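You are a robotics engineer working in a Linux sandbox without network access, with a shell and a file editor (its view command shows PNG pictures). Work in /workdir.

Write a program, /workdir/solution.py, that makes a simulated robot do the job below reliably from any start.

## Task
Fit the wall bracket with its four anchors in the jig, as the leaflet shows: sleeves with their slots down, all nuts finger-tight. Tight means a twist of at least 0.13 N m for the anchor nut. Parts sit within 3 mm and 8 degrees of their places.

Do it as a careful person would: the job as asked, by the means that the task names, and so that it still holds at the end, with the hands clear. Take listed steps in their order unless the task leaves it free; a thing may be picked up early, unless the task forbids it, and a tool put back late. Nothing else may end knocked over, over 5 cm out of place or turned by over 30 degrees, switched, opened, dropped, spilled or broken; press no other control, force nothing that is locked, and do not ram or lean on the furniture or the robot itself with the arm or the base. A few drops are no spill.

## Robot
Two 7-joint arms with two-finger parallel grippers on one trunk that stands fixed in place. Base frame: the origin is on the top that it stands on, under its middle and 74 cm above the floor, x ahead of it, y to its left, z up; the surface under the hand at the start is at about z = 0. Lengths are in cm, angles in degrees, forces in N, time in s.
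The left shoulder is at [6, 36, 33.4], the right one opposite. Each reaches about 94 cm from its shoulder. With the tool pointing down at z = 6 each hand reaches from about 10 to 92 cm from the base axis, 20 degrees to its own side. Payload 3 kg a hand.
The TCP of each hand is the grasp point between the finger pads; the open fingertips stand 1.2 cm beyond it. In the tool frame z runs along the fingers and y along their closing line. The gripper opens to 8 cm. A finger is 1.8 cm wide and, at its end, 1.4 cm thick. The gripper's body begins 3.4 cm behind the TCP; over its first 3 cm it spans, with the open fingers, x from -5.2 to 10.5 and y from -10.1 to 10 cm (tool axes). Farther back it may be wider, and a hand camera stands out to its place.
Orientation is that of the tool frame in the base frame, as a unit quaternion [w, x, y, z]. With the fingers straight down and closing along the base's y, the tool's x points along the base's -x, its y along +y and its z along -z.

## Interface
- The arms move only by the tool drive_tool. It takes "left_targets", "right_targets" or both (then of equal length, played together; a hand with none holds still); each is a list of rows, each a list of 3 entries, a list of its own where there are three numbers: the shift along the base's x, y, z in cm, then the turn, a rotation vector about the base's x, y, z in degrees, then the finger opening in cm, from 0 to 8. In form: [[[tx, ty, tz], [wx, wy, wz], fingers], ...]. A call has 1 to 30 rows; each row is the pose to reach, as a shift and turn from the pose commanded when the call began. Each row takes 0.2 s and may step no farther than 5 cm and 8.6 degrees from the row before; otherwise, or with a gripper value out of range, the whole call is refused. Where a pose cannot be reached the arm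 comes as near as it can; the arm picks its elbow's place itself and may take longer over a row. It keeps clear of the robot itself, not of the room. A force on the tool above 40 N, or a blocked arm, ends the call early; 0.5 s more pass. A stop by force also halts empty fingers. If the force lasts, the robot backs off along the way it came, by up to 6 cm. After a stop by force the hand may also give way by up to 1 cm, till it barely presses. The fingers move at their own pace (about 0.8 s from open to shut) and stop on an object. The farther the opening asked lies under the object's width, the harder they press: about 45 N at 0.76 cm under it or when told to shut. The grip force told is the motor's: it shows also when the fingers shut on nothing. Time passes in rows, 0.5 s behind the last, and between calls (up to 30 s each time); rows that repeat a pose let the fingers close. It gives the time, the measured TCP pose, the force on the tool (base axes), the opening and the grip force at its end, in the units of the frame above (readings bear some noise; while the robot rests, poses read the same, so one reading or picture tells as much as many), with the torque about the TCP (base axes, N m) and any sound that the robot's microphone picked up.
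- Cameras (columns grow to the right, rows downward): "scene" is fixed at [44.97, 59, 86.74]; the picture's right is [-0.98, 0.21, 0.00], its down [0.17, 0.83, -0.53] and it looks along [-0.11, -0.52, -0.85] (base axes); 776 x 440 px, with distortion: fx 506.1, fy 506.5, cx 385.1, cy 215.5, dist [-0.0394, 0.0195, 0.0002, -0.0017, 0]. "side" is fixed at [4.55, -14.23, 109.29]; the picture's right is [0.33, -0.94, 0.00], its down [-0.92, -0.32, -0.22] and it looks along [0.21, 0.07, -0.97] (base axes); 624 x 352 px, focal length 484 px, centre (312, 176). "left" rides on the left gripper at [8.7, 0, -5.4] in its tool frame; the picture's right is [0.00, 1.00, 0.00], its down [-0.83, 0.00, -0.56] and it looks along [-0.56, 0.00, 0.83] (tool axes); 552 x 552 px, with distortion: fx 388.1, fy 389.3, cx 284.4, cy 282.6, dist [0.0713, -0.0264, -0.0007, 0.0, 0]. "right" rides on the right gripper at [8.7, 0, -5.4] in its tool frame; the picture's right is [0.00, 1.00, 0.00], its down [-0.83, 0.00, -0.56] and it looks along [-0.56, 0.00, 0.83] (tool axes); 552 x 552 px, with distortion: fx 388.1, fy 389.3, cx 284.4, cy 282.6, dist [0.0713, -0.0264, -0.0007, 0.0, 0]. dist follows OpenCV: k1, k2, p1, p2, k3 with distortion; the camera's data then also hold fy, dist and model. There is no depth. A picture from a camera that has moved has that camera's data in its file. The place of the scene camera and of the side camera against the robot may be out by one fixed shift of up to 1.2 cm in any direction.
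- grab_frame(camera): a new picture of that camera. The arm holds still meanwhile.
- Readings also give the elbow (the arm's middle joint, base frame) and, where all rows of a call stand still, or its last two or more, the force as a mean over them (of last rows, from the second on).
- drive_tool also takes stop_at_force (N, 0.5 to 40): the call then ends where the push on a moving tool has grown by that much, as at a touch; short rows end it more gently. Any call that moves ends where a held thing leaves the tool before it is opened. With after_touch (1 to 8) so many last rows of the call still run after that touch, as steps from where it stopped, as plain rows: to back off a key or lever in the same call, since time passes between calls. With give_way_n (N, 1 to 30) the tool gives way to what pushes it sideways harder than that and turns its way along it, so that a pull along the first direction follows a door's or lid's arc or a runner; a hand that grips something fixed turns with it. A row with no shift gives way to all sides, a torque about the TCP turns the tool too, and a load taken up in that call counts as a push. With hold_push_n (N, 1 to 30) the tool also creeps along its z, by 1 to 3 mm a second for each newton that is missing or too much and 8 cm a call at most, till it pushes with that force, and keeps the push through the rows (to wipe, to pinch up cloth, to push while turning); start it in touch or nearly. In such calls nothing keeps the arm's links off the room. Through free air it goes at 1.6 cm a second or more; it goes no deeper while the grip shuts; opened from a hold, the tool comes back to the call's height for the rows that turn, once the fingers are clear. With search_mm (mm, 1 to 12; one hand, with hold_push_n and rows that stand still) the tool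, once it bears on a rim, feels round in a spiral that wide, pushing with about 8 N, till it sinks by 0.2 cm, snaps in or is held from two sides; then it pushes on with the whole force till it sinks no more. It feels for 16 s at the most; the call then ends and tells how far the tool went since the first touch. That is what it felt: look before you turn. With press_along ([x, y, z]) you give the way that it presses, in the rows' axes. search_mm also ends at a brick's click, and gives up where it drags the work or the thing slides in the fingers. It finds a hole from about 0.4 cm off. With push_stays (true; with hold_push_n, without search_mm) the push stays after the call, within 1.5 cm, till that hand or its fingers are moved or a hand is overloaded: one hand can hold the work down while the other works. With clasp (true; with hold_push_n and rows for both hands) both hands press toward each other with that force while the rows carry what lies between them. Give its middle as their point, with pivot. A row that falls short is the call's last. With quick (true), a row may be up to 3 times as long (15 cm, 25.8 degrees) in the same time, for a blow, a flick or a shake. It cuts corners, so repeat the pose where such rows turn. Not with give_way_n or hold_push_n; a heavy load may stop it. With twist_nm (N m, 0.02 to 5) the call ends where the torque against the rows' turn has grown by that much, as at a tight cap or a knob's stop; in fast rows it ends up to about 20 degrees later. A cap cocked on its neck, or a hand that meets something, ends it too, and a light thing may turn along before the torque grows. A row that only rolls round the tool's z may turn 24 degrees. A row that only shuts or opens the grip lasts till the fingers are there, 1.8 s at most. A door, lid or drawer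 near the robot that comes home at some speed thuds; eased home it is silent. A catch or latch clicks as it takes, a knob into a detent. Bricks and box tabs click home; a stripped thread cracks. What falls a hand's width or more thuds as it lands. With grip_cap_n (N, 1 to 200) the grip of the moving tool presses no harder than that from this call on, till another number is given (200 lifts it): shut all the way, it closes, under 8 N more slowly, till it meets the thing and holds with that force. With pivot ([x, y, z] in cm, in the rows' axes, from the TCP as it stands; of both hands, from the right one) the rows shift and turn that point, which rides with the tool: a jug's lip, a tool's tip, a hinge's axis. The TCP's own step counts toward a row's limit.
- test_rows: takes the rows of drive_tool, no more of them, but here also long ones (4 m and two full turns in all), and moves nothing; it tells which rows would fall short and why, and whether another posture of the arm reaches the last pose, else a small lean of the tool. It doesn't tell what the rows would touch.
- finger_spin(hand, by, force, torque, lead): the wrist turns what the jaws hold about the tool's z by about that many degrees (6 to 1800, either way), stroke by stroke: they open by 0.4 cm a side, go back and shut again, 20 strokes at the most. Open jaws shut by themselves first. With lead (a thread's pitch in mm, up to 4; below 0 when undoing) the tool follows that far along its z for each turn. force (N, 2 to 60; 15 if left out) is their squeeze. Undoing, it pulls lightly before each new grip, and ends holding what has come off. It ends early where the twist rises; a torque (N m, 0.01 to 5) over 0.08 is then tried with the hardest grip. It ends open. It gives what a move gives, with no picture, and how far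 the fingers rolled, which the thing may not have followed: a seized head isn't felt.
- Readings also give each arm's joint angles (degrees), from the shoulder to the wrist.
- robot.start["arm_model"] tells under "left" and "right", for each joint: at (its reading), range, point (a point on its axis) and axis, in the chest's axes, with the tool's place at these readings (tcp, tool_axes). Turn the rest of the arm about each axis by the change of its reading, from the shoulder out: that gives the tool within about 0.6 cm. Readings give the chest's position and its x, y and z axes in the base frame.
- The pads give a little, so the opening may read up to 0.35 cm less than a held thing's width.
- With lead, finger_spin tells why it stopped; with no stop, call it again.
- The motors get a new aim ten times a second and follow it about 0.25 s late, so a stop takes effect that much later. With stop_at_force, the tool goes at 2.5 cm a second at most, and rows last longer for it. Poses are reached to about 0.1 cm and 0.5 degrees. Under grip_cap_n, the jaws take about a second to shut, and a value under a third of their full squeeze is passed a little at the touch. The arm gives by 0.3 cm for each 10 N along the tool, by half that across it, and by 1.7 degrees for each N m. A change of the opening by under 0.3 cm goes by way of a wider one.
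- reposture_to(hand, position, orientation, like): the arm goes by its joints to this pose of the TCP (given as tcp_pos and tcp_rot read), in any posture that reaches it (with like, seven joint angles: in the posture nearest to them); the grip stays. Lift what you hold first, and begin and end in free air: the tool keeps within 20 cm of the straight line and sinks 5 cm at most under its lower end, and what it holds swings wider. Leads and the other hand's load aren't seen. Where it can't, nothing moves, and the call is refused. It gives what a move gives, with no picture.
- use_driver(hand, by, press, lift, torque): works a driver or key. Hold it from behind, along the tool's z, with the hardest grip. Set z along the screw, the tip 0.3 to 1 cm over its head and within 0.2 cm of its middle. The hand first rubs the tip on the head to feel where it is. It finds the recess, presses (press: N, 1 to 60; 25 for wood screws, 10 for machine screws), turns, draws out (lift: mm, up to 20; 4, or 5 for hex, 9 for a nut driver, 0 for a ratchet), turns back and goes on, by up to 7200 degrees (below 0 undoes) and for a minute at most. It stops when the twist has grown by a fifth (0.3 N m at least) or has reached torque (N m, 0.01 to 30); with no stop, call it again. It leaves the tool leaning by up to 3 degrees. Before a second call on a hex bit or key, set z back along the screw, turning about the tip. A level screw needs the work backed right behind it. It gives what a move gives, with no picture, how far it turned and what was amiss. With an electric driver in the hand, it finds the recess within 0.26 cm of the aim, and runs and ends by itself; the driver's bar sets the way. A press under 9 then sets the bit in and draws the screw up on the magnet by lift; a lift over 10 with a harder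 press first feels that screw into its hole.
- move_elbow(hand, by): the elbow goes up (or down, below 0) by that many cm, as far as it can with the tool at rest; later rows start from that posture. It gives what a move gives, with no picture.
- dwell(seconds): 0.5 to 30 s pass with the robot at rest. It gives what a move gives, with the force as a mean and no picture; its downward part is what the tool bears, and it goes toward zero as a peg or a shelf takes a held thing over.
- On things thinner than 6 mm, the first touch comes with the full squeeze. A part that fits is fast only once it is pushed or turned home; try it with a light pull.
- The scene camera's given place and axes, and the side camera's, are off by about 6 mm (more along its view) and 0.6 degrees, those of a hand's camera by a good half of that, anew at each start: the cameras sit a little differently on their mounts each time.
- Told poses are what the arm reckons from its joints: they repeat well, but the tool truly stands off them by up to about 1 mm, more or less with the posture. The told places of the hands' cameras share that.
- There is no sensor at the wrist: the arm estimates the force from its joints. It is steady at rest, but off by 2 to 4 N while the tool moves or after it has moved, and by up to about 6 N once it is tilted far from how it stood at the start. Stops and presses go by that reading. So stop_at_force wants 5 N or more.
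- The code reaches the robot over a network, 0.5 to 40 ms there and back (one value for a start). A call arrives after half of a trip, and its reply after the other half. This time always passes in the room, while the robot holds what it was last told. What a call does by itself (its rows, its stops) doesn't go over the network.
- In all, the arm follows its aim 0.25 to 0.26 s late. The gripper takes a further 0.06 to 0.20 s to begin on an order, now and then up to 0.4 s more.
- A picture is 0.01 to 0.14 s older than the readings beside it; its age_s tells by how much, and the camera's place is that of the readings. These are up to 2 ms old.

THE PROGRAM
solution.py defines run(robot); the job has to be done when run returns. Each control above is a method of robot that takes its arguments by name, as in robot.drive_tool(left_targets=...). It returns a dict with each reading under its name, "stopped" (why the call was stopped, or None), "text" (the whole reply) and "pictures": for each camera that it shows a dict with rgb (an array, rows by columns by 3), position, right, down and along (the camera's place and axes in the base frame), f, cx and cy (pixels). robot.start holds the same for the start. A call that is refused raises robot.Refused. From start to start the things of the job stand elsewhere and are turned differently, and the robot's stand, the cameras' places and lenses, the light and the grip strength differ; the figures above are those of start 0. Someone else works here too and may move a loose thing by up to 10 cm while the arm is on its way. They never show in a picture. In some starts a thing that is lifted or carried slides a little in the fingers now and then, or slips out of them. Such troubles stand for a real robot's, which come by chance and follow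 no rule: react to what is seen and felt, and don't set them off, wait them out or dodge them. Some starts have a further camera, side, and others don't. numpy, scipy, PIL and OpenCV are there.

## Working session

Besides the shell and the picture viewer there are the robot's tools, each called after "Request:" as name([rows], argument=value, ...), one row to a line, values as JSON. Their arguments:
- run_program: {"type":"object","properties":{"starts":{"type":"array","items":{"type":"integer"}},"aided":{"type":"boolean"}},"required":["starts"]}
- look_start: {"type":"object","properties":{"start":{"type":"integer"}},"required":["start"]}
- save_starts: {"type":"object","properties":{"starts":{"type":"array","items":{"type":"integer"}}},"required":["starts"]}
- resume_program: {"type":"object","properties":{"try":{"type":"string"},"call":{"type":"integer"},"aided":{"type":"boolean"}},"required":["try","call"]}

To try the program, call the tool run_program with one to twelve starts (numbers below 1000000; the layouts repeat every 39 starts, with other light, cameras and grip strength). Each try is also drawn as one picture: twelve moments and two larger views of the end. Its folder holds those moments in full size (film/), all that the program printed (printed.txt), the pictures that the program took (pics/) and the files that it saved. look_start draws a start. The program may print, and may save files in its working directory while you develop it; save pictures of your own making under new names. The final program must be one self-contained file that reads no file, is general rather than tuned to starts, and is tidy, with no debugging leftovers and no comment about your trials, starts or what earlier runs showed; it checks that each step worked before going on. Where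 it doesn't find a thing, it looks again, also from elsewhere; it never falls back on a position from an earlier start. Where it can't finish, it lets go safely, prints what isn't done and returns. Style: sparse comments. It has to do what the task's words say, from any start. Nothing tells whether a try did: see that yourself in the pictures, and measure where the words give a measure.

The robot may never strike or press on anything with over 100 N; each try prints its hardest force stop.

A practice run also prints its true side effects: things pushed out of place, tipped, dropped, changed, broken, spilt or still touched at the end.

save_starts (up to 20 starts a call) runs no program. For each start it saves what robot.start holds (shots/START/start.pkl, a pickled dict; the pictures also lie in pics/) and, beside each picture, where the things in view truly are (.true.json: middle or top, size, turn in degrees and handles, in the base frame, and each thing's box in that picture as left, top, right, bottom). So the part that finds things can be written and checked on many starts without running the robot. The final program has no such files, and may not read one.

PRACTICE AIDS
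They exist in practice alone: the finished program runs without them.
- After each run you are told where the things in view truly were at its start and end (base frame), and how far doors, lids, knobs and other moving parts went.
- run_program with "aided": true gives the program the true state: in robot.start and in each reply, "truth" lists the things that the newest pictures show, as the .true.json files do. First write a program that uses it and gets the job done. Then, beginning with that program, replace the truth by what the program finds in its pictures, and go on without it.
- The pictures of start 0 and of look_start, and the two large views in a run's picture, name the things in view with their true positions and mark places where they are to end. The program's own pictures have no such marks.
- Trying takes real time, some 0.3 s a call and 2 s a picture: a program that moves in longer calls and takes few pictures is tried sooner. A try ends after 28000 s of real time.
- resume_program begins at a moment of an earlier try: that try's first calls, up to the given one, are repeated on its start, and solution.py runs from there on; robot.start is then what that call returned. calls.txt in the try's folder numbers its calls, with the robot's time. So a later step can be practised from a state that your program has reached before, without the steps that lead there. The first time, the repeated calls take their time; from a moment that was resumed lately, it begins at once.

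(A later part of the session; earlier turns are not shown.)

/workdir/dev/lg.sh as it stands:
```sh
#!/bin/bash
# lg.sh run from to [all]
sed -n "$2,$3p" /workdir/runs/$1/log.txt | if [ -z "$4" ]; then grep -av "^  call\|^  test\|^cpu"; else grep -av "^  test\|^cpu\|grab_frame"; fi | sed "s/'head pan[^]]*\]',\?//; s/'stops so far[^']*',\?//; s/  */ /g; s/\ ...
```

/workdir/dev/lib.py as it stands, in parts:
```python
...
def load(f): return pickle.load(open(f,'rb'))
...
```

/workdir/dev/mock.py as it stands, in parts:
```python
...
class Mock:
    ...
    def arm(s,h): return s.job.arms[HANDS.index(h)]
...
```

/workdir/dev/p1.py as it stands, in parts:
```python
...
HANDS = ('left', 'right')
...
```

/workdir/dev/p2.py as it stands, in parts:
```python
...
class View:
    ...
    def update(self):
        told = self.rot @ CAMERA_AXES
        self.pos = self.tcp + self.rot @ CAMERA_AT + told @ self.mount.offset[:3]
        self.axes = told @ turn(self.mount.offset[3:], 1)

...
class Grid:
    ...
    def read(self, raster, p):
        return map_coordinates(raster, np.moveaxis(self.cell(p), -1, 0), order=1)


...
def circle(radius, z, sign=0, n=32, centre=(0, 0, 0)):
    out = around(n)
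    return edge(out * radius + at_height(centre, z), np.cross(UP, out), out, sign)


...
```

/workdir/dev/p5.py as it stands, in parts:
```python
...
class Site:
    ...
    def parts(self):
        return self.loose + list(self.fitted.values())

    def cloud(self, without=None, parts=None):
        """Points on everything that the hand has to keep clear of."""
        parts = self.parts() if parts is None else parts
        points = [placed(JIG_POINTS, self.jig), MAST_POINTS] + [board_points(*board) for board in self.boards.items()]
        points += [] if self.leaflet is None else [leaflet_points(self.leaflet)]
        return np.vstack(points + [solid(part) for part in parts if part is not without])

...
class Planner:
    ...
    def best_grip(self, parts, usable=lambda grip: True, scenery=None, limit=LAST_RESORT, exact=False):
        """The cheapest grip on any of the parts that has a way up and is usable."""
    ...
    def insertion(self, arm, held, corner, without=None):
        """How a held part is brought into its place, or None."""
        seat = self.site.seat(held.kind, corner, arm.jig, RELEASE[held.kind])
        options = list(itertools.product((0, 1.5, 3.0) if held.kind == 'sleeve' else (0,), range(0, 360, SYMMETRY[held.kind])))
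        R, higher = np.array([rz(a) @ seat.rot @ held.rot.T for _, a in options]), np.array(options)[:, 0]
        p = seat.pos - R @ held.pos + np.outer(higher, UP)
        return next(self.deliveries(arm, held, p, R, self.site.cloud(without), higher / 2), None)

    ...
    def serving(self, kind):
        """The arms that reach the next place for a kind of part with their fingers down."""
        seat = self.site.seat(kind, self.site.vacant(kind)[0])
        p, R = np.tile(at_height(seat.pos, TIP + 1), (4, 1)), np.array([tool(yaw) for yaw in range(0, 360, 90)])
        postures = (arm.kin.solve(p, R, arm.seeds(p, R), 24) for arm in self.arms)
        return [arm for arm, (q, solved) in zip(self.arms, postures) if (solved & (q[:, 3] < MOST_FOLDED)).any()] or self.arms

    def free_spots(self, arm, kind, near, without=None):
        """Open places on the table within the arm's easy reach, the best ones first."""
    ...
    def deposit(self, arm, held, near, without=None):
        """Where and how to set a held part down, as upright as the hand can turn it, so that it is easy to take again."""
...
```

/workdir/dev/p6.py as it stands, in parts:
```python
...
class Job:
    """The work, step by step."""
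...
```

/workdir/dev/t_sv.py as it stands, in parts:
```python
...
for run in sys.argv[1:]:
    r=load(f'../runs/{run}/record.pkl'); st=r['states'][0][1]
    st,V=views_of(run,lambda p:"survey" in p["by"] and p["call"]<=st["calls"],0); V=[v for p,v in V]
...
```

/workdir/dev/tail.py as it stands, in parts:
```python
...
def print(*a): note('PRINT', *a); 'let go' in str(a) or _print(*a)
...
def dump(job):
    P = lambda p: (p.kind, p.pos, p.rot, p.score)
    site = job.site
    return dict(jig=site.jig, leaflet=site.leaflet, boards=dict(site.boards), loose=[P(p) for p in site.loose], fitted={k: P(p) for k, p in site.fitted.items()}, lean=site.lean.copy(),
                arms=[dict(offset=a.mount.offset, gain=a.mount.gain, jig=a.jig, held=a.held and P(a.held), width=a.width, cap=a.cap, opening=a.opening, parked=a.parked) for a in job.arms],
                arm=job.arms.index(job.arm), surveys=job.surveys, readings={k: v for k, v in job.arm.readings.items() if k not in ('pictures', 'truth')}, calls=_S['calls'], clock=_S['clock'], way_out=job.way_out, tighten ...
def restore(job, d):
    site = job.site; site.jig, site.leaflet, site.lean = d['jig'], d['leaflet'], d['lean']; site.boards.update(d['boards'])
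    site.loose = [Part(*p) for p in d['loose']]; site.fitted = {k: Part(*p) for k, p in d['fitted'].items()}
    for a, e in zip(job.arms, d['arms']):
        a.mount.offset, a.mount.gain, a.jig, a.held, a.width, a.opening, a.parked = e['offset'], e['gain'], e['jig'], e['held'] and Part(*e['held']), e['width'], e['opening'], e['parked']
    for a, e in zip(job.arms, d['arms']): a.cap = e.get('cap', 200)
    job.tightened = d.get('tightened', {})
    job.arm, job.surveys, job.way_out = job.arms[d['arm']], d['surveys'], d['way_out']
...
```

Request:
run_program(starts=[509,514,519,523,528,533,538,543], aided=true)

```text
start 509: the program ran to its end; ended at 1345 s after 947 calls; force stops 0; side effects: none; picture: runs/025_start509/film.png
truly, at the start (base frame, cm): wall bracket middle [39.9, -21.5, 2.3], turned -94.0 degrees; anchor bolt middle [18.1, 22.7, 5.9], turned -96.0 degrees; slotted sleeve middle [28.9, 10.5, 3.0], turned -85.0 degrees; anchor washer middle [30.1, -21.3, 2.1], turned -92.0 degrees; anchor bolt middle [17.2, 17.7, 5.9], turned -79.0 degrees; slotted sleeve middle [22.7, 38.3, 3.0], turned 61.0 degrees; anchor washer middle [29.9, -26.3, 2.1], turned -92.0 degrees; anchor bolt middle [16.4, 12.8, 5.9], turned -112.0 degrees; slotted sleeve middle [32.5, -5.8, 4.2], turned -48.0 degrees; anchor washer middle [29.7, -31.3, 2.1], turned -92.0 degrees; anchor bolt middle [15.5, 7.9, 5.9], turned -67.0 degrees; slotted sleeve middle [37.6, 9.0, 3.0], turned -51.0 degrees; anchor washer middle [29.5, -36.3, 2.1], turned -92.0 degrees; anchor nut middle [19.5, -14.1, 0.5], turned -160.0 degrees; anchor nut middle [31.6, 5.0, 1.7], turned -3.0 degrees; anchor nut middle [33.2, 0.5, 1.7], turned 168.0 degrees
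truly, at the end (base frame, cm): wall bracket middle [32.0, -2.0, 11.1], turned -90.0 degrees; anchor bolt middle [28.9, 3.2, 5.9], turned -150.0 degrees; slotted sleeve middle [35.2, -7.2, 5.8], turned -91.0 degrees; anchor washer middle [35.3, -7.2, 9.3], turned -92.0 degrees; anchor bolt middle [28.8, -7.2, 5.9], turned -88.0 degrees; slotted sleeve middle [28.8, 3.2, 5.8], turned 102.0 degrees; anchor washer middle [35.2, 3.1, 9.3], turned -92.0 degrees; anchor bolt middle [35.2, 3.2, 5.9], turned -151.0 degrees; slotted sleeve middle [35.2, 3.2, 5.8], turned -95.0 degrees; anchor washer middle [28.8, 3.2, 9.3], turned -32.0 degrees; anchor bolt middle [35.2, -7.2, 5.9], turned -97.0 degrees; slotted sleeve middle [28.8, -7.1, 5.8], turned 43.0 degrees; anchor washer middle [28.8, -7.1, 9.3], turned -95.0 degrees; anchor nut middle [35.2, 3.2, 11.0], turned -100.0 degrees; anchor nut middle [35.2, -7.2, 10.0], turned 105.0 degrees; anchor nut middle [28.1, 20.0, 0.5], turned -120.0 degrees
Trying again: a bolt slipped out of the fingers
Trying again: a sleeve slipped out of the fingers
Trying again: a sleeve slipped out of the fingers
END 'enough' 15

start 514: the program ran to its end; ended at 2370 s after 1656 calls; force stops 0; side effects: none; picture: runs/025_start514/film.png
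truly, at the start (base frame, cm): wall bracket middle [43.2, -28.9, 2.3], turned -177.0 degrees; anchor bolt middle [22.0, 37.0, 5.9], turned -80.0 degrees; slotted sleeve middle [37.7, 30.9, 3.0], turned -151.0 degrees; anchor washer middle [24.8, -13.6, 2.1], turned -69.0 degrees; anchor bolt middle [22.5, 32.0, 5.9], turned -63.0 degrees; slotted sleeve middle [14.0, 23.9, 3.0], turned 27.0 degrees; anchor washer middle [26.6, -18.2, 2.1], turned -69.0 degrees; anchor bolt middle [23.0, 27.0, 5.9], turned -96.0 degrees; slotted sleeve middle [25.9, 16.0, 3.0], turned 116.0 degrees; anchor washer middle [28.4, -22.9, 2.1], turned -69.0 degrees; anchor bolt middle [23.5, 22.1, 5.9], turned -51.0 degrees; slotted sleeve middle [39.5, 15.2, 3.0], turned 177.0 degrees; anchor washer middle [30.2, -27.6, 2.1], turned -69.0 degrees; anchor nut middle [27.8, 1.8, 1.7], turned 26.0 degrees; anchor nut middle [15.9, 4.3, 0.5], turned -113.0 degrees; anchor nut middle [4.4, -14.1, 0.5], turned -8.0 degrees
truly, at the end (base frame, cm): wall bracket middle [27.1, 2.9, 11.1], turned -90.0 degrees; anchor bolt middle [23.8, -2.2, 5.9], turned -90.0 degrees; slotted sleeve middle [23.7, 8.2, 5.8], turned 149.0 degrees; anchor washer middle [30.2, 8.2, 9.3], turned -89.0 degrees; anchor bolt middle [23.8, 8.2, 5.9], turned -30.0 degrees; slotted sleeve middle [23.8, -2.2, 5.8], turned 7.0 degrees; anchor washer middle [23.7, 8.2, 9.3], turned 178.0 degrees; anchor bolt middle [30.2, 8.2, 5.9], turned -157.0 degrees; slotted sleeve middle [30.2, 8.2, 5.8], turned 88.0 degrees; anchor washer middle [32.8, 0.9, 1.3], turned -60.0 degrees; anchor bolt middle [30.2, -2.2, 5.9], turned 92.0 degrees; slotted sleeve middle [30.2, -2.2, 5.8], turned -165.0 degrees; anchor washer middle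 [30.2, -2.2, 9.3], turned 38.0 degrees; anchor nut middle [30.2, 8.2, 10.0], turned 43.0 degrees; anchor nut middle [15.9, 4.3, 0.5], turned -113.0 degrees; anchor nut middle [4.4, -14.1, 0.5], turned -8.0 degrees
Trying again: a nut is no longer where it was
Trying again: a bolt slipped out of the fingers
Trying again: no hand can get at a washer
Trying again: a washer slipped out of the fingers
Trying again: no hand can get at a part that lies on the jig
Trying again: a washer slipped out of the fingers
Trying again: a washer was not found
Trying again: a washer was not found
Trying again: a washer slipped out of the fingers
Trying again: a washer slipped out of the fingers
Trying again: a washer slipped out of the fingers
Trying again: a washer was not found
Trying again: no hand can get at a part that lies on the jig
Trying again: a washer was not found
Trying again: a washer was not found
ocess_time(); _advance(self, kind); note('cpu', round(time.process_time() - t, 1))
                                                                ~~~~~~~~^^^^^^^^^^^^
  File "solution.py", line 2265, in advance
    raise Trouble(f'a {kind} was not found')
<run_path>.Trouble: a washer was not found

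start 519: the program ran to its end; ended at 1567 s after 1039 calls; force stops 0; side effects: none; picture: runs/025_start519/film.png
truly, at the start (base frame, cm): wall bracket middle [36.1, -35.0, 2.3], turned -94.0 degrees; anchor bolt middle [12.0, 21.2, 5.9], turned -78.0 degrees; slotted sleeve middle [33.1, 30.8, 3.0], turned -8.0 degrees; anchor washer middle [26.0, -30.1, 2.1], turned -88.0 degrees; anchor bolt middle [12.7, 16.2, 5.9], turned -61.0 degrees; slotted sleeve middle [34.2, 8.3, 3.0], turned 82.0 degrees; anchor washer middle [26.2, -35.1, 2.1], turned -88.0 degrees; anchor bolt middle [13.4, 11.3, 5.9], turned -94.0 degrees; slotted sleeve middle [15.7, -0.2, 3.0], turned -69.0 degrees; anchor washer middle [26.4, -40.1, 2.1], turned -88.0 degrees; anchor bolt middle [14.1, 6.3, 5.9], turned -49.0 degrees; slotted sleeve middle [39.5, -9.1, 3.0], turned -150.0 degrees; anchor washer middle [26.6, -45.1, 2.1], turned -88.0 degrees; anchor nut middle [24.3, -17.6, 0.5], turned -54.0 degrees; anchor nut middle [33.1, -17.7, 0.5], turned -79.0 degrees; anchor nut middle [27.9, -10.6, 1.7], turned -126.0 degrees
truly, at the end (base frame, cm): wall bracket middle [27.1, -7.0, 11.1], turned -90.0 degrees; anchor bolt middle [23.8, -12.2, 5.9], turned 30.0 degrees; slotted sleeve middle [23.9, -12.2, 5.8], turned -125.0 degrees; anchor washer middle [30.2, -1.8, 9.3], turned -49.0 degrees; anchor bolt middle [30.2, -12.2, 5.9], turned -97.0 degrees; slotted sleeve middle [30.2, -1.8, 5.8], turned 36.0 degrees; anchor washer middle [30.2, -12.2, 9.3], turned 51.0 degrees; anchor bolt middle [23.8, -1.8, 5.9], turned 30.0 degrees; slotted sleeve middle [23.8, -1.9, 5.8], turned 10.0 degrees; anchor washer middle [23.9, -1.9, 9.3], turned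 -28.0 degrees; anchor bolt middle [30.2, -1.8, 5.9], turned -96.0 degrees; slotted sleeve middle [30.2, -12.2, 5.8], turned -133.0 degrees; anchor washer middle [23.9, -12.2, 9.3], turned -107.0 degrees; anchor nut middle [37.1, -23.0, 0.5], turned 1.0 degrees; anchor nut middle [30.2, -1.8, 10.0], turned -133.0 degrees; anchor nut middle [30.2, -12.2, 10.0], turned 171.0 degrees
Trying again: a pose was out of reach
Trying again: a bracket is no longer where it was
Trying again: the fingers met something on the way to a washer
END 'enough' 15

start 523: the program ran to its end; ended at 1377 s after 915 calls; force stops 0; side effects: none; picture: runs/025_start523/film.png
truly, at the start (base frame, cm): wall bracket middle [40.8, 2.9, 2.3], turned -3.0 degrees; anchor bolt middle [19.3, 47.7, 5.9], turned -69.0 degrees; slotted sleeve middle [42.1, 42.4, 3.0], turned -83.0 degrees; anchor washer middle [16.5, 6.0, 2.1], turned -78.0 degrees; anchor bolt middle [20.8, 42.9, 5.9], turned -52.0 degrees; slotted sleeve middle [23.3, 23.6, 3.0], turned -163.0 degrees; anchor washer middle [17.5, 1.1, 2.1], turned -78.0 degrees; anchor bolt middle [22.3, 38.2, 5.9], turned -85.0 degrees; slotted sleeve middle [23.7, 16.8, 3.0], turned 154.0 degrees; anchor washer middle [18.5, -3.8, 2.1], turned -78.0 degrees; anchor bolt middle [23.8, 33.4, 5.9], turned -40.0 degrees; slotted sleeve middle [19.9, 22.9, 3.0], turned 26.0 degrees; anchor washer middle [19.5, -8.7, 2.1], turned -78.0 degrees; anchor nut middle [17.4, 13.8, 0.5], turned -102.0 degrees; anchor nut middle [28.7, -19.0, 0.5], turned 93.0 degrees; anchor nut middle [31.9, 20.9, 1.7], turned 121.0 degrees
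truly, at the end (base frame, cm): wall bracket middle [33.1, 15.9, 12.9], turned 90.0 degrees; anchor bolt middle [28.8, 12.8, 5.9], turned 151.0 degrees; slotted sleeve middle [35.3, 12.8, 5.8], turned 177.0 degrees; anchor washer middle [16.5, 6.0, 2.1], turned -78.0 degrees; anchor bolt middle [28.8, 23.1, 5.9], turned 150.0 degrees; slotted sleeve middle [28.8, 23.1, 5.8], turned -163.0 degrees; anchor washer middle [17.5, 1.1, 2.1], turned -78.0 degrees; anchor bolt middle [35.2, 12.8, 5.9], turned -90.0 degrees; slotted sleeve middle [28.8, 12.8, 5.8], turned 113.0 degrees; anchor washer middle [18.5, -3.8, 2.1], turned -78.0 degrees; anchor bolt middle [35.2, 23.2, 5.9], turned -90.0 degrees; slotted sleeve middle [35.3, 23.2, 5.8], turned -14.0 degrees; anchor washer middle [19.5, -8.7, 2.1], turned -78.0 degrees; anchor nut middle [17.4, 13.8, 0.5], turned -102.0 degrees; anchor nut middle [28.7, -19.0, 0.5], turned 93.0 degrees; anchor nut middle [28.2, -0.2, 0.5], turned 90.0 degrees
Trying again: a bolt was not found
Trying again: a bolt was not found
Trying again: a bolt was not found
Trying again: a bolt was not found
Trying again: a bolt was not found
END 'stuck' 0

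start 528: the program ran to its end; ended at 1230 s after 863 calls; force stops 0; side effects: none; picture: runs/025_start528/film.png
truly, at the start (base frame, cm): wall bracket middle [41.7, -33.8, 2.3], turned 117.0 degrees; anchor bolt middle [19.7, 25.3, 5.9], turned -115.0 degrees; slotted sleeve middle [27.5, 5.7, 4.2], turned -56.0 degrees; anchor washer middle [22.9, -16.1, 2.1], turned -74.0 degrees; anchor bolt middle [17.3, 20.9, 5.9], turned -98.0 degrees; slotted sleeve middle [30.9, -5.3, 4.2], turned 114.0 degrees; anchor washer middle [24.3, -20.9, 2.1], turned -74.0 degrees; anchor bolt middle [14.8, 16.6, 5.9], turned -131.0 degrees; slotted sleeve middle [41.3, 15.2, 3.0], turned 26.0 degrees; anchor washer middle [25.7, -25.7, 2.1], turned -74.0 degrees; anchor bolt middle [12.4, 12.2, 5.9], turned -86.0 degrees; slotted sleeve middle [46.5, 9.0, 3.0], turned 87.0 degrees; anchor washer middle [27.0, -30.5, 2.1], turned -74.0 degrees; anchor nut middle [47.8, -2.9, 0.5], turned -138.0 degrees; anchor nut middle [16.9, 0.8, 0.5], turned -171.0 degrees; anchor nut middle [34.4, -1.0, 1.7], turned -121.0 degrees
truly, at the end (base frame, cm): wall bracket middle [31.9, -2.0, 11.1], turned 90.0 degrees; anchor bolt middle [28.8, -7.2, 5.9], turned -150.0 degrees; slotted sleeve middle [28.8, 3.2, 5.8], turned -113.0 degrees; anchor washer middle [35.2, 3.2, 9.3], turned -75.0 degrees; anchor bolt middle [35.2, 3.2, 5.9], turned -157.0 degrees; slotted sleeve middle [35.2, -7.2, 5.8], turned 30.0 degrees; anchor washer middle [35.2, -7.2, 9.3], turned -56.0 degrees; anchor bolt middle [35.2, -7.2, 5.9], turned -157.0 degrees; slotted sleeve middle [35.2, 3.2, 5.8], turned 41.0 degrees; anchor washer middle [28.9, 3.2, 9.3], turned -14.0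 degrees; anchor bolt middle [28.8, 3.2, 5.9], turned -90.0 degrees; slotted sleeve middle [28.8, -7.2, 5.8], turned 33.0 degrees; anchor washer middle [28.9, -7.2, 9.3], turned -54.0 degrees; anchor nut middle [47.8, -2.9, 0.5], turned -138.0 degrees; anchor nut middle [35.2, -7.2, 10.0], turned 49.0 degrees; anchor nut middle [35.2, 3.2, 10.0], turned 45.0 degrees
END 'enough' 15

start 533: the program ran to its end; ended at 1218 s after 692 calls; force stops 0; side effects: none; picture: runs/025_start533/film.png
truly, at the start (base frame, cm): wall bracket middle [44.5, -25.8, 2.3], turned 86.0 degrees; anchor bolt middle [22.2, 35.4, 5.9], turned -113.0 degrees; slotted sleeve middle [20.7, 15.5, 3.0], turned -134.0 degrees; anchor washer middle [32.5, -9.5, 2.1], turned -88.0 degrees; anchor bolt middle [20.0, 30.9, 5.9], turned -96.0 degrees; slotted sleeve middle [29.1, 36.9, 0.8], turned -98.0 degrees; anchor washer middle [32.7, -14.4, 2.1], turned -88.0 degrees; anchor bolt middle [17.7, 26.4, 5.9], turned -129.0 degrees; slotted sleeve middle [39.2, 46.2, 3.0], turned 96.0 degrees; anchor washer middle [32.9, -19.4, 2.1], turned -88.0 degrees; anchor bolt middle [15.5, 22.0, 5.9], turned -84.0 degrees; slotted sleeve middle [34.4, 15.8, 4.2], turned 99.0 degrees; anchor washer middle [33.1, -24.4, 2.1], turned -88.0 degrees; anchor nut middle [14.6, -19.2, 0.5], turned -8.0 degrees; anchor nut middle [37.5, 10.0, 1.7], turned -68.0 degrees; anchor nut middle [26.5, 11.1, 1.7], turned -175.0 degrees
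truly, at the end (base frame, cm): wall bracket middle [44.5, -25.8, 2.3], turned 86.0 degrees; anchor bolt middle [17.7, 37.7, 2.5], turned -105.0 degrees; slotted sleeve middle [20.7, 15.5, 3.0], turned -134.0 degrees; anchor washer middle [32.5, -9.5, 2.1], turned -88.0 degrees; anchor bolt middle [35.2, 13.1, 5.9], turned -150.0 degrees; slotted sleeve middle [29.1, 36.9, 0.8], turned -98.0 degrees; anchor washer middle [32.7, -14.4, 2.1], turned -88.0 degrees; anchor bolt middle [35.2, 2.8, 5.9], turned -150.0 degrees; slotted sleeve middle [39.2, 46.2, 3.0], turned 96.0 degrees; anchor washer middle [32.9, -19.4, 2.1], turned -88.0 degrees; anchor bolt middle [28.8, 13.2, 5.9], turned -95.0 degrees; slotted sleeve middle [42.0, 24.0, 3.0], turned 99.0 degrees; anchor washer middle [33.1, -24.4, 2.1], turned -88.0 degrees; anchor nut middle [14.6, -19.2, 0.5], turned -8.0 degrees; anchor nut middle [44.0, 34.1, 0.5], turned -30.0 degrees; anchor nut middle [20.1, -6.1, 0.5], turned -180.0 degrees
Trying again: the fingers did not get hold of a bolt
Trying again: no hand can get at a bolt
Trying again: no hand can get at a bolt
Trying again: no hand can get at a bolt
Trying again: no hand can get at a bolt
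Trying again: no hand can get at a bolt
END 'stuck' 3

start 538: the program ran to its end; ended at 1530 s after 1028 calls; force stops 0; side effects: none; picture: runs/025_start538/film.png
truly, at the start (base frame, cm): wall bracket middle [40.4, -12.0, 2.3], turned 93.0 degrees; anchor bolt middle [21.2, 40.2, 5.9], turned -88.0 degrees; slotted sleeve middle [30.5, 31.9, 3.0], turned 49.0 degrees; anchor washer middle [29.7, -9.2, 2.1], turned -86.0 degrees; anchor bolt middle [20.9, 35.2, 5.9], turned -71.0 degrees; slotted sleeve middle [21.7, 14.5, 3.0], turned -80.0 degrees; anchor washer middle [30.0, -14.2, 2.1], turned -86.0 degrees; anchor bolt middle [20.7, 30.2, 5.9], turned -104.0 degrees; slotted sleeve middle [45.7, 37.8, 3.0], turned -114.0 degrees; anchor washer middle [30.4, -19.2, 2.1], turned -86.0 degrees; anchor bolt middle [20.5, 25.2, 5.9], turned -59.0 degrees; slotted sleeve middle [15.2, 24.3, 3.0], turned 132.0 degrees; anchor washer middle [30.7, -24.2, 2.1], turned -86.0 degrees; anchor nut middle [43.5, 9.6, 0.5], turned -71.0 degrees; anchor nut middle [12.2, -11.6, 0.5], turned 1.0 degrees; anchor nut middle [29.7, 8.7, 1.7], turned 150.0 degrees
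truly, at the end (base frame, cm): wall bracket middle [32.1, 7.9, 11.1], turned 90.0 degrees; anchor bolt middle [28.8, 2.8, 5.9], turned 88.0 degrees; slotted sleeve middle [28.8, 13.2, 5.8], turned 90.0 degrees; anchor washer middle [35.3, 13.2, 9.3], turned -107.0 degrees; anchor bolt middle [28.8, 13.1, 5.9], turned -150.0 degrees; slotted sleeve middle [35.2, 13.2, 5.8], turned -103.0 degrees; anchor washer middle [35.3, 2.8, 9.3], turned -87.0 degrees; anchor bolt middle [35.2, 2.8, 5.9], turned -97.0 degrees; slotted sleeve middle [28.9, 2.8, 5.8], turned 125.0 degrees; anchor washer middle [28.9, 13.1, 9.3], turned 172.0 degrees; anchor bolt middle [35.2, 13.2, 5.9], turned -97.0 degrees; slotted sleeve middle [35.2, 2.8, 5.8], turned 44.0 degrees; anchor washer middle [28.9, 2.8, 9.3], turned 14.0 degrees; anchor nut middle [43.5, 9.6, 0.5], turned -71.0 degrees; anchor nut middle [12.2, -11.6, 0.5], turned 1.0 degrees; anchor nut middle [35.2, 2.8, 10.0], turned -79.0 degrees
END 'enough' 15

start 543: the program ran to its end; ended at 1147 s after 720 calls; force stops 1, the hardest at 40 N; side effects: wb bolt0 is still touched; picture: runs/025_start543/film.png
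truly, at the start (base frame, cm): wall bracket middle [41.6, -32.4, 2.3], turned -13.0 degrees; anchor bolt middle [12.8, 21.3, 5.9], turned -51.0 degrees; slotted sleeve middle [22.0, -0.1, 3.0], turned 104.0 degrees; anchor washer middle [23.5, -32.0, 2.1], turned -73.0 degrees; anchor bolt middle [15.7, 17.2, 5.9], turned -34.0 degrees; slotted sleeve middle [35.8, 8.6, 0.8], turned 89.0 degrees; anchor washer middle [25.0, -36.8, 2.1], turned -73.0 degrees; anchor bolt middle [18.6, 13.2, 5.9], turned -67.0 degrees; slotted sleeve middle [42.1, 27.1, 3.0], turned -163.0 degrees; anchor washer middle [26.5, -41.5, 2.1], turned -73.0 degrees; anchor bolt middle [21.4, 9.1, 5.9], turned -22.0 degrees; slotted sleeve middle [27.7, -19.8, 4.2], turned 103.0 degrees; anchor washer middle [28.0, -46.3, 2.1], turned -73.0 degrees; anchor nut middle [29.8, -1.7, 1.0], turned 95.0 degrees; anchor nut middle [30.6, -11.7, 1.7], turned -93.0 degrees; anchor nut middle [19.0, -4.8, 0.5], turned -61.0 degrees
truly, at the end (base frame, cm): wall bracket middle [41.6, -32.4, 2.3], turned -13.0 degrees; anchor bolt middle [16.0, 3.8, 13.6], turned -119.0 degrees; slotted sleeve middle [48.1, -43.9, 3.0], turned 85.0 degrees; anchor washer middle [23.5, -32.0, 2.1], turned -73.0 degrees; anchor bolt middle [28.8, -6.8, 5.9], turned -90.0 degrees; slotted sleeve middle [41.9, -43.9, 0.8], turned 0.0 degrees; anchor washer middle [25.0, -36.8, 2.1], turned -73.0 degrees; anchor bolt middle [35.2, -17.2, 5.9], turned -89.0 degrees; slotted sleeve middle [42.1, 27.1, 3.0], turned -163.0 degrees; anchor washer middle [26.5, -41.5, 2.1], turned -73.0 degrees; anchor bolt middle [35.2, -6.8, 5.9], turned -29.0 degrees; slotted sleeve middle [38.1, 15.9, 3.0], turned 168.0 degrees; anchor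 washer middle [28.0, -46.3, 2.1], turned -73.0 degrees; anchor nut middle [36.1, -50.0, 1.0], turned -30.0 degrees; anchor nut middle [51.9, 29.9, 0.5], turned -150.0 degrees; anchor nut middle [19.0, -4.8, 0.5], turned -61.0 degrees
Trying again: a sleeve slipped out of the fingers
Trying again: a bolt slipped out of the fingers
Trying again: a bolt slipped out of the fingers
Trying again: there is no room to set a bolt down
Trying again: there is no room to set a bolt down
Trying again: there is no room to set a bolt down
END 'stuck' 3
```

```bash
cd /workdir/runs; for r in 025*; do echo "== $r"; grep -a "^SCATTER" $r/log.txt | sort | uniq -c; done; echo; for r in 025_start533 025_start543 025_start523; do echo "== $r"; grep -an "^DROP\|^LANDED\|^PRINT\|relocated\|style\|^SCATTER\|^set aside" $r/log.txt | sed 's/  */ /g; s/\[ /[/g; s/\.00//g' | tail -22 | cut -c1-200; done
```

```text
== 025_start509
      1 SCATTER bolt True forced
== 025_start514
      1 SCATTER bolt False forced
      1 SCATTER bolt True forced
== 025_start519
== 025_start523
== 025_start528
== 025_start533
      1 SCATTER bolt True forced
== 025_start538
      1 SCATTER bolt True forced
      1 SCATTER nut True forced
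== 025_start543
      1 SCATTER bolt True forced

== 025_start533
649:PRINT Trying again: let go
712: relocated <bolt [17.84 37.64 2.48] y146 t115 s0.57> <bolt [17.78 37.62 2.64] y147 t114 s0.57>
721: relocated <sleeve [29.16 36.88 0.72] y171 t90 s0.68> <sleeve [29.15 36.84 0.67] y172 t91 s0.68>
723:LANDED bolt [17.7, 37.7, 2.5] y -105.0 t 116 found <bolt [17.78 37.62 2.64] y147 t114 s0.57> off 0.18
725:PRINT Trying again: no hand can get at a bolt
789: relocated <bolt [17.82 37.65 2.32] y146 t115 s0.57> <bolt [17.86 37.69 2.55] y145 t115 s0.59>
798: relocated <sleeve [29.17 36.86 0.72] y171 t90 s0.64> <sleeve [29.15 36.85 0.67] y172 t90 s0.65>
800:LANDED bolt [17.7, 37.7, 2.5] y -105.0 t 116 found <bolt [17.86 37.69 2.55] y145 t115 s0.59> off 0.16
802:PRINT Trying again: no hand can get at a bolt
868: relocated <bolt [18.32 37.55 2.11] y150 t106 s0.44> <bolt [17.84 37.65 2.52] y147 t116 s0.59>
876: relocated <sleeve [29.15 36.91 0.66] y171 t90 s0.68> <sleeve [29.12 36.83 0.74] y172 t90 s0.69>
878:LANDED bolt [17.7, 37.7, 2.5] y -105.0 t 116 found <bolt [17.84 37.65 2.52] y147 t116 s0.59> off 0.15
880:PRINT Trying again: no hand can get at a bolt
944: relocated <bolt [17.86 37.65 2.5 ] y147 t116 s0.57> <bolt [17.86 37.62 2.48] y147 t116 s0.59>
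953: relocated <sleeve [29.15 36.85 0.74] y171 t90 s0.65> <sleeve [29.11 36.84 0.79] y172 t88 s0.70>
955:LANDED bolt [17.7, 37.7, 2.5] y -105.0 t 116 found <bolt [17.86 37.62 2.48] y147 t116 s0.59> off 0.18
957:PRINT Trying again: no hand can get at a bolt
1020: relocated <bolt [17.81 37.61 2.67] y147 t114 s0.56> <bolt [17.84 37.61 2.58] y147 t115 s0.57>
1029: relocated <sleeve [29.16 36.88 0.71] y171 t90 s0.71> <sleeve [29.14 36.83 0.65] y172 t91 s0.71>
1031:LANDED bolt [17.7, 37.7, 2.5] y -105.0 t 116 found <bolt [17.84 37.61 2.58] y147 t115 s0.57> off 0.19
1033:PRINT Trying again: no hand can get at a bolt
1034:PRINT END 'stuck' 3
== 025_start543
839: style cost 4.60 pitch 25 width 1.12 slack 1.40 shift 0 lift 0 back 0 down 1 skew 0 roll 0 pinch 0 way [0. 0. 12.]
854:PRINT Trying again: a bolt slipped out of the fingers
921: relocated <bolt [16.54 3.26 0.74] y-117 t92 s0.71> <bolt [16.52 3.25 0.72] y-117 t93 s0.65>
932: relocated <sleeve [41.99 -43.83 0.83] y-90 t90 s0.66> <sleeve [41.97 -43.84 0.85] y-90 t90 s0.64>
934:LANDED bolt [16.4, 3.2, 0.8] y 63.0 t 92 found <bolt [16.52 3.25 0.72] y-117 t93 s0.65> off 0.15
936: style cost 6 pitch 0 width 1.12 slack 1.40 shift 0 lift 0 back 0 down 5 skew 0 roll 0 pinch 0 way [0. 0. 12.]
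956:set aside bolt [16.72 5.24 1.64] pitch 3
963: style cost 4.60 pitch 25 width 1.12 slack 1.40 shift 0 lift 0 back 0 down 1 skew 0 roll 0 pinch 0 way [0. 0. 12.]
984:set aside bolt [14.79 1.9 1.55] pitch 25
991: style cost 4.60 pitch 25 width 1.12 slack 1.40 shift 0 lift 0 back 0 down 1 skew 0 roll 0 pinch 0 way [0. 0. 12.]
1010:set aside bolt [14.74 1.8 1.55] pitch 25
1017: style cost 4.60 pitch 25 width 1.12 slack 1.40 shift 0 lift 0 back 0 down 1 skew 0 roll 0 pinch 0 way [0. 0. 12.]
1036:set aside bolt [14.78 1.88 1.57] pitch 25
1043: style cost 4.60 pitch 25 width 1.12 slack 1.40 shift 0 lift 0 back 0 down 1 skew 0 roll 0 pinch 0 way [0. 0. 12.]
1062:set aside bolt [14.78 1.88 1.55] pitch 25
1069: style cost 4.60 pitch 25 width 1.12 slack 1.40 shift 0 lift 0 back 0 down 1 skew 0 roll 0 pinch 0 way [0. 0. 12.]
1088:set aside bolt [14.77 1.87 1.55] pitch 25
1095: style cost 4.60 pitch 25 width 1.12 slack 1.40 shift 0 lift 0 back 0 down 1 skew 0 roll 0 pinch 0 way [0. 0. 12.]
1114:PRINT Trying again: there is no room to set a bolt down
1119:PRINT Trying again: there is no room to set a bolt down
1124:PRINT Trying again: there is no room to set a bolt down
1125:PRINT END 'stuck' 3
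== 025_start523
902:LANDED sleeve [29.8, -5.8, 0.8] y -149.0 t 90 found <sleeve [30.3 -5.58 0.94] y-59 t90 s0.55> off 0.56
904: style cost 0 pitch 0 width 1.57 slack 1.40 shift 0 lift 0 back 0 down 0 skew 0 roll 0 pinch 0 way [0. 0. 12.]
944: style cost 0.70 pitch 42 width 1.57 slack 1.40 shift 0 lift 0 back 0 down 0 skew 0 roll 0 pinch 0 way [0. 0. 12.]
962:DROP sleeve 3 lift <sleeve [30.3 -5.6 4.32] y-59 t91 s0>
965:PRINT Trying again: let go
1026: relocated <sleeve [29.84 -4.81 1.57] y-54 t85 s0.50> <sleeve [29.83 -5.11 0.95] y-57 t90 s0.57>
1028:LANDED sleeve [29.5, -5.2, 0.8] y 36.0 t 90 found <sleeve [29.83 -5.11 0.95] y-57 t90 s0.57> off 0.38
1030: style cost 0.70 pitch 42 width 1.57 slack 1.40 shift 0 lift 0 back 0 down 0 skew 0 roll 0 pinch 0 way [0. 0. 12.]
1070: style cost 0 pitch 0 width 3.22 slack 1.40 shift 0 lift 0 back 0 down 0 skew 0 roll 0 pinch 0 way [0. 0. 12.]
1091:DROP bracket 0 travel <bracket [33.21 15.91 15.22] y-180 t0 s0>
1094:PRINT Trying again: let go
1158:LANDED bracket [33.1, 15.9, 12.9] y 90.0 t 0 found <nut [17.52 13.85 0.39] y18 t0 s0.80> off 20.08
1160:PRINT Trying again: a bolt was not found
1200:LANDED bracket [33.1, 15.9, 12.9] y 90.0 t 0 found <nut [17.52 13.8 0.47] y16 t0 s0.71> off 20.04
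1202:PRINT Trying again: a bolt was not found
1243:LANDED bracket [33.1, 15.9, 12.9] y 90.0 t 0 found <nut [17.55 13.86 0.42] y19 t0 s0.80> off 20.04
1245:PRINT Trying again: a bolt was not found
1286:LANDED bracket [33.1, 15.9, 12.9] y 90.0 t 0 found <nut [17.53 13.82 0.47] y14 t0 s0.75> off 20.03
1288:PRINT Trying again: a bolt was not found
1328:LANDED bracket [33.1, 15.9, 12.9] y 90.0 t 0 found <nut [17.51 13.88 0.39] y16 t0 s0.80> off 20.09
1330:PRINT Trying again: a bolt was not found
1331:PRINT END 'stuck' 0
```

```bash
cd /workdir/dev; W=170 ./lg.sh 025_start543 963 1125 all | sed -n '1,26p;120,160p'; echo; grep -an "^DROP\|^LANDED\|^PRINT\|relocated\|style\|^SCATTER\|^set aside" ../runs/025_start543/log.txt | sed 's/  */ /g; s/\[ /[/g; s/\.00//g' | grep -av relocated | head -30 | cut -c1-170
```

```text
 style cost 4.60 pitch 25.00 width 1.12 slack 1.40 shift 0.00 lift 0.00 back 0.00 down 1.00 skew 0.00 roll 0.00 pinch 0.00 way [0. 0. 12.]
pick right <bolt [16.03 3.96 1.08] y-120 t90 s0.00> yaw 60 pitch 25 cost 5.6 [76.38 4.98 -1.85 140.98 7.31 58.56 9.34]
right dr 1007.8 [16.76 5.19 17.66] 2.56 0.1 [-0.6, 0.2, -1.3] [68.1 -4.2 7.1 149.3 2.7 37.3 13.1] #635
right rp 1009.1 [14.79 1.83 17.92] 2.56 0.0 [-2.1, -2.8, -1.4] [67.4 0.7 7. 140.1 6.7 63.7 10. ] #636
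right dr 1010.0 [14.83 1.8 14.52] 2.56 0.0 [-2.3, -1.2, 0.5] [67.1 5.1 7.3 141. 6.5 58.5 9.8] #637
 TRUTH bolt [15.9, 3.9, 0.8] y60 t92
 seen <bolt [15.95 3.83 1.08] y-120 t91 s0.55> [-0.08 -0.13 -0. ]
right dr 1011.6 [14.75 1.68 4.87] 2.56 0.0 [-0.9, -0.6, -0.1] [66.9 19.4 7.6 140.8 4.9 44.3 10.2] #640
 TRUTH bolt [15.9, 3.9, 0.8] y60 t92
 seen <bolt [15.94 3.82 0.99] y-120 t93 s0.52> [-0.09 -0.14 -0.09]
right dr 1013.6 [14.67 1.66 2.14] 2.56 0.0 [-0.8, -1.2, -0.8] [67. 23.8 7.5 139.9 4.4 40.7 10.4] #642
right dr 1015.1 [14.7 1.69 1.66] 2.56 0.0 [-3.6, -0.2, -2.3] [67. 24.7 7.4 139.6 4.3 40.1 10.4] #643
right dr 1016.2 [14.71 1.7 1.65] 1.06 42.1 [-3.8, 0.7, -1.9] [66.8 24.9 7.5 139.2 4.4 40.7 10.2] #644
right dr 1018.1 [14.71 1.63 14.55] 1.06 42.1 [-1.3, -0.8, -2.3] [64.8 4.9 9.7 141.1 6.3 58.8 10.1] #645
 TRUTH bolt [15.9, 3.8, 13.7] y59 t92
 in fingers bolt [-0.07 -0. 0.34 -0.1 -4.04 0.37] 0.24 grid [0.08 0. 0.19 0. -6. 20. ] 0.19
 in fingers bolt [-0.07 0. 0.47 0. -49.57 -9.93] 0.38 grid [-0.06 0. 0.44 0. -48. -10. ] 0.32
set aside bolt [14.79 1.9 1.55] pitch 25
right dr 1028.2 [14.8 1.95 3.35] 1.06 42.1 [-1.6, -1.1, -0.8] [67.7 22. 6.9 139.8 4.9 42.4 10.2] #647
right dr 1030.2 [14.82 1.92 1.63] 1.06 42.1 [-1.2, -1.6, -1.6] [67.7 25. 6.8 138.9 4.5 40.8 10.2] #648 ["stopped in row 8 (right hand): touch
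right dr 1031.6 [14.82 1.92 1.62] 1.86 0.0 [-1.4, -1.4, -1.6] [67.7 25. 6.8 138.9 4.5 40.8 10.2] #649
right dr 1033.5 [14.82 1.88 14.47] 1.86 0.1 [-2.3, -1.0, -2.9] [65.7 5.3 8.8 140.8 6. 58.5 10.3] #650
CHECKPOINT 25 advance bolt650 clock 1033.5
 style cost 4.60 pitch 25.00 width 1.12 slack 1.40 shift 0.00 lift 0.00 back 0.00 down 1.00 skew 0.00 roll 0.00 pinch 0.00 way [0. 0. 12.]
pick right <bolt [16.04 4.04 1.09] y-120 t90 s0.00> yaw 60 pitch 25 cost 5.66 [76.37 5.09 -1.82 140.83 7.29 58.6 9.31]
right dr 1035.1 [14.83 1.88 14.45] 2.54 0.0 [-2.0, -1.3, -2.7] [65.8 5.3 8.8 140.8 6. 58.5 10.3] #652
 TRUTH bolt [16.0, 3.9, 13.5] y55 t91
 in fingers bolt [-0.1 0.01 0.26 -0.03 -2.51 0.45] 0.25 grid [0.02 0. 0.14 0. -1.5 -20. ] 0.21
 in fingers bolt [0.04 0. 0.25 -0. -51.45 -9.91] 0.38 grid [0.06 0. 0.23 0. -50. -10. ] 0.33
PRINT Trying again: there is no room to set a bolt down
right dr 1144.3 [14.81 1.8 14.94] 1.04 42.2 [-1.1, 0.1, -3.7] [64. 4.5 10.4 141. 6.2 59. 10.5] #717
 TRUTH bolt [16.0, 3.9, 13.7] y-119 t85
 in fingers bolt [0.03 0. 0.01 -0.01 -1.6 -0.09] 0.38 grid [0. 0. 0. 0. 0. 10.] 0.37
PRINT Trying again: there is no room to set a bolt down
right dr 1147.1 [14.81 1.79 14.93] 1.04 42.1 [-0.9, -0.4, -3.5] [64. 4.5 10.4 141. 6.2 59. 10.5] #719
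 TRUTH bolt [16.0, 3.8, 13.6] y-119 t83
 in fingers bolt [0.02 0. -0.01 -0.02 -1.61 -0.08] 0.37 grid [0. 0. 0. 0. 0. -30.] 0.37
PRINT Trying again: there is no room to set a bolt down
PRINT END 'stuck' 3

85: style cost 0 pitch 0 width 1.57 slack 1.40 shift 0 lift 0 back 0 down 0 skew 0 roll 0 pinch 0 way [0. 0. 9.8]
104:set aside sleeve [38.08 15.95 5.18] pitch 1
114: style cost 0 pitch 0 width 1.86 slack 1.40 shift 0 lift 0 back 0 down 0 skew 0 roll 0 pinch 0 way [0. 0. 11.04]
135:set aside nut [52.14 30.28 1.69] pitch -12
146: style cost 5.80 pitch 25 width 1.57 slack 1.40 shift 0 lift 0 back 0 down 3 skew 0 roll 0 pinch 0 way [0. 0. 12.]
167:PRINT Trying again: a sleeve slipped out of the fingers
214: style cost 5.20 pitch 25 width 1.57 slack 1.40 shift 0 lift 0 back 0 down 2 skew 0 roll 0 pinch 0 way [0. 0. 12.]
237:set aside sleeve [42.02 -43.69 1.58] pitch 40
247: style cost 0 pitch 0 width 1.57 slack 1.40 shift 0 lift 0 back 0 down 0 skew 0 roll 0 pinch 0 way [0. 0. 12.]
266:set aside sleeve [48.15 -43.91 5.16] pitch 1
276: style cost 6.20 pitch 0 width 1 slack 1.40 shift 0 lift 1.20 back 0 down 0 skew 0 roll 0 pinch 0 way [0. 0. 12.]
297:set aside nut [36.09 -50.03 2.71] pitch 0
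307: style cost 0 pitch 0 width 1.12 slack 1.40 shift 0 lift 0 back 0 down 0 skew 0 roll 0 pinch 0 way [0. 0. 9.18]
343: style cost 0 pitch 0 width 1.12 slack 1.40 shift 0 lift 0 back 0 down 0 skew 0 roll 0 pinch 0 way [0. 0. 9.2]
381: style cost 0 pitch 0 width 1.12 slack 1.40 shift 0 lift 0 back 0 down 0 skew 0 roll 0 pinch 0 way [0. 0. 9.2]
426: style cost 1 pitch 20 width 1.12 slack 1.40 shift 0 lift 0 back 0 down 0 skew 0 roll 0 pinch 0 way [0. 0. 9.21]
438: style cost 1.20 pitch -20 width 1.12 slack 1.40 shift 0 lift 0 back 0 down 0 skew 0 roll 0 pinch 0 way [0. 0. 9.22]
449: style cost 2 pitch 40 width 1.12 slack 1.40 shift 0 lift 0 back 0 down 0 skew 0 roll 0 pinch 0 way [0. 0. 9.21]
471:DROP bolt 3 travel <bolt [26.01 -10.24 17.56] y-30 t0 s0>
474:PRINT Trying again: let go
550:LANDED bolt [17.0, -11.9, 0.8] y -76.0 t 92 found <bolt [17.09 -11.87 0.75] y-167 t92 s0.66> off 0.10
551: style cost 41.12 pitch 19.60 width 1.12 slack 0.81 shift 0 lift 0.03 back 0 down 3.01 skew -3.52 roll 10.06 pinch 0 way [0. 0. 12.]
567:SCATTER bolt True forced
572:set aside bolt [15.8 3.65 2.19] pitch 22
581: style cost 4.60 pitch 25 width 1.12 slack 1.40 shift 0 lift 0 back 0 down 1 skew 0 roll 0 pinch 0 way [0. 0. 12.]
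600:set aside bolt [14.77 1.86 1.55] pitch 25
607: style cost 5.40 pitch 0 width 1.12 slack 1.40 shift 0 lift 0 back 0 down 4 skew 0 roll 0 pinch 0 way [0. 0. 12.]
624:PRINT Trying again: a bolt slipped out of the fingers
706:LANDED bolt [16.2, 3.4, 0.8] y 60.0 t 92 found <bolt [16.24 3.44 1.01] y-120 t93 s0.63> off 0.21
708: style cost 4.60 pitch 25 width 1.12 slack 1.40 shift 0 lift 0 back 0 down 1 skew 0 roll 0 pinch 0 way [0. 0. 12.]
```

View /workdir/runs/025_start543/film.png

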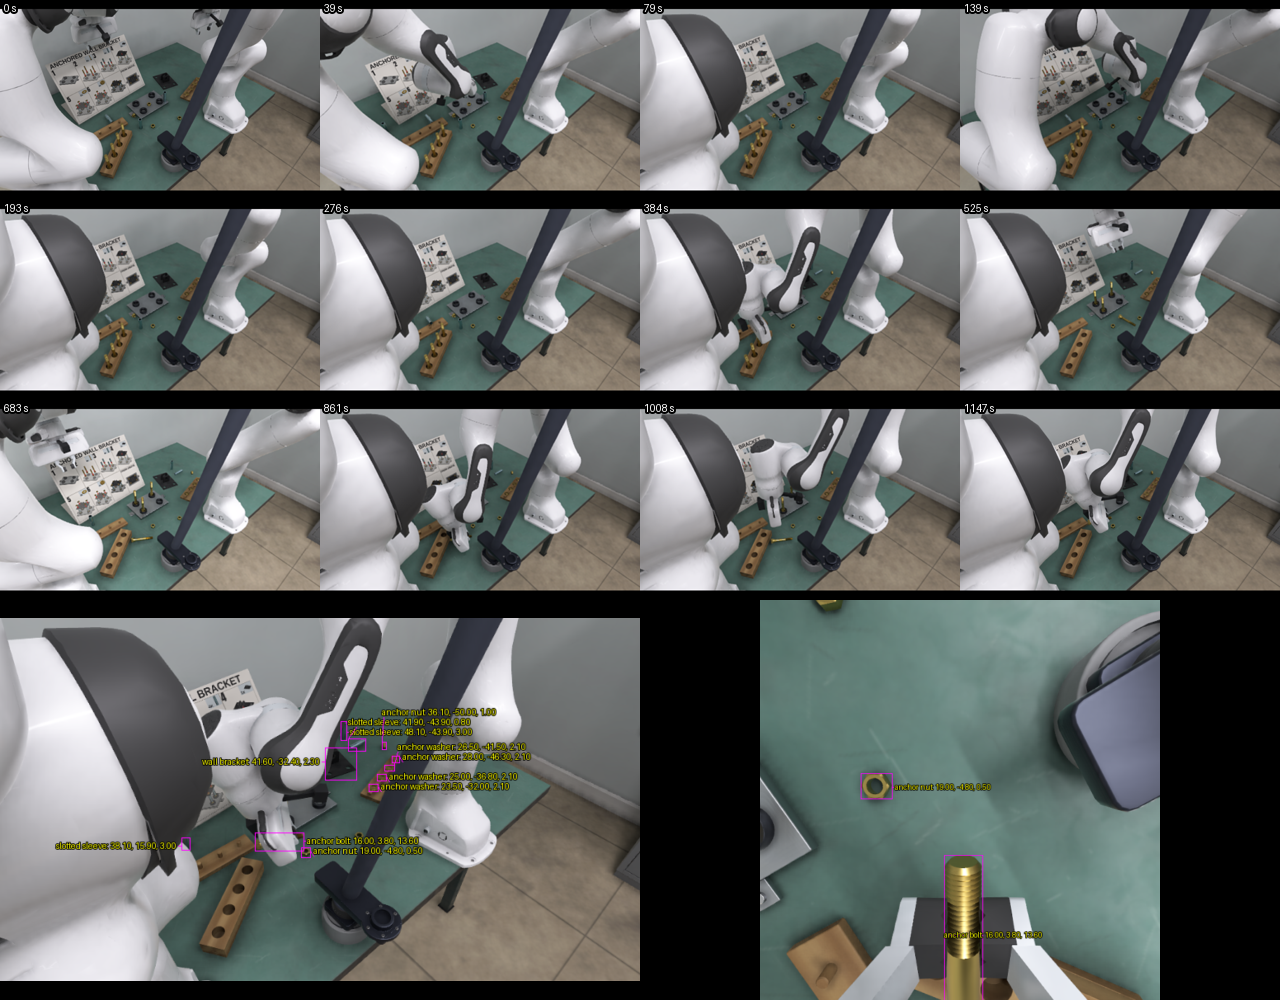

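```bash
cd /workdir/dev; cat > st.py <<'E'
from mock import *
import re
lib.note=lambda *a:None
exec(re.search(r'def restore.*?(?=def checkpoint)',open('tail.py').read(),re.S).group(0))
def state(run,k):
    d=load(f'../runs/{run}/record.pkl')['states'][k][1]; m=Mock(); m.start.update(d['readings']); m.r.update({k:v for k,v in d['readings'].items() if k.startswith(HANDS)}); job=m.job=Job(m); restore(job,d); return job
def plan(job,marks=(),f='v.png',s=8):
    im=np.full((75*s,130*s,3),255,np.uint8); P=lambda p:(int((65+job.site.jig[1]-p[1])*s),int((70-p[0])*s))
    for p in job.site.cloud(): cv2.circle(im,P(p),1,(int(max(0,200-p[2]*30)),)*3,-1)
    for a in job.arms: cv2.circle(im,P(a.base),8*s,(0,0,255),1)
    for i,p in enumerate(marks): cv2.putText(im,str(i),P(p),0,.6,(255,0,0),2)
    cv2.imwrite(f,im)
E
cat > d1.py <<'E'
from st import *
job=state('025_start543',25); P=job.planner; site=job.site; part=[p for p in site.loose if p.kind=='bolt'][0]; print(part,site.jig)
g=P.best_grip([part]); arm=g.arm; print(arm.hand,g.held.axis,[a.hand for a in P.serving('bolt')])
S=P.free_spots(arm,'bolt',g.p,part); print(np.array(S)); plan(job,S)
b=P.best_grip
def bg(parts,u,later,limit):
    r=b(parts,u,later,limit); r2=b(parts,u,later,3); r3=b(parts,lambda g:P.insertion(g.arm,g.held,3,g.part),exact=True); print('   ',parts[0],r and r.cost,r2 and r2.cost,r3 and r3.cost); return r
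P.best_grip=bg
print(P.deposit(arm,g.held,g.p,part)[0])
E
python3 d1.py
```

```text
<bolt [16.04  4.04  1.09] y-120 t90 s0.00> [ 32.01 -11.99   0.03   0.02]
right [0.91 0.   0.42] ['left']
[[38.01  6.01  0.  ]
 [18.01  2.01  0.  ]
 [14.01  6.01  0.  ]
 [24.01  2.01  0.  ]
 [14.01 -7.99  0.  ]
 [38.01 22.01  0.  ]]
    <bolt [38.01  6.01  1.08] y-150 t90 s0.00> None None None
    <bolt [38.01  6.01  1.08] y-30 t90 s0.00> None None None
    <bolt [24.01  2.01  1.08] y120 t90 s0.00> None None None
[35.87  4.78  1.61]
```

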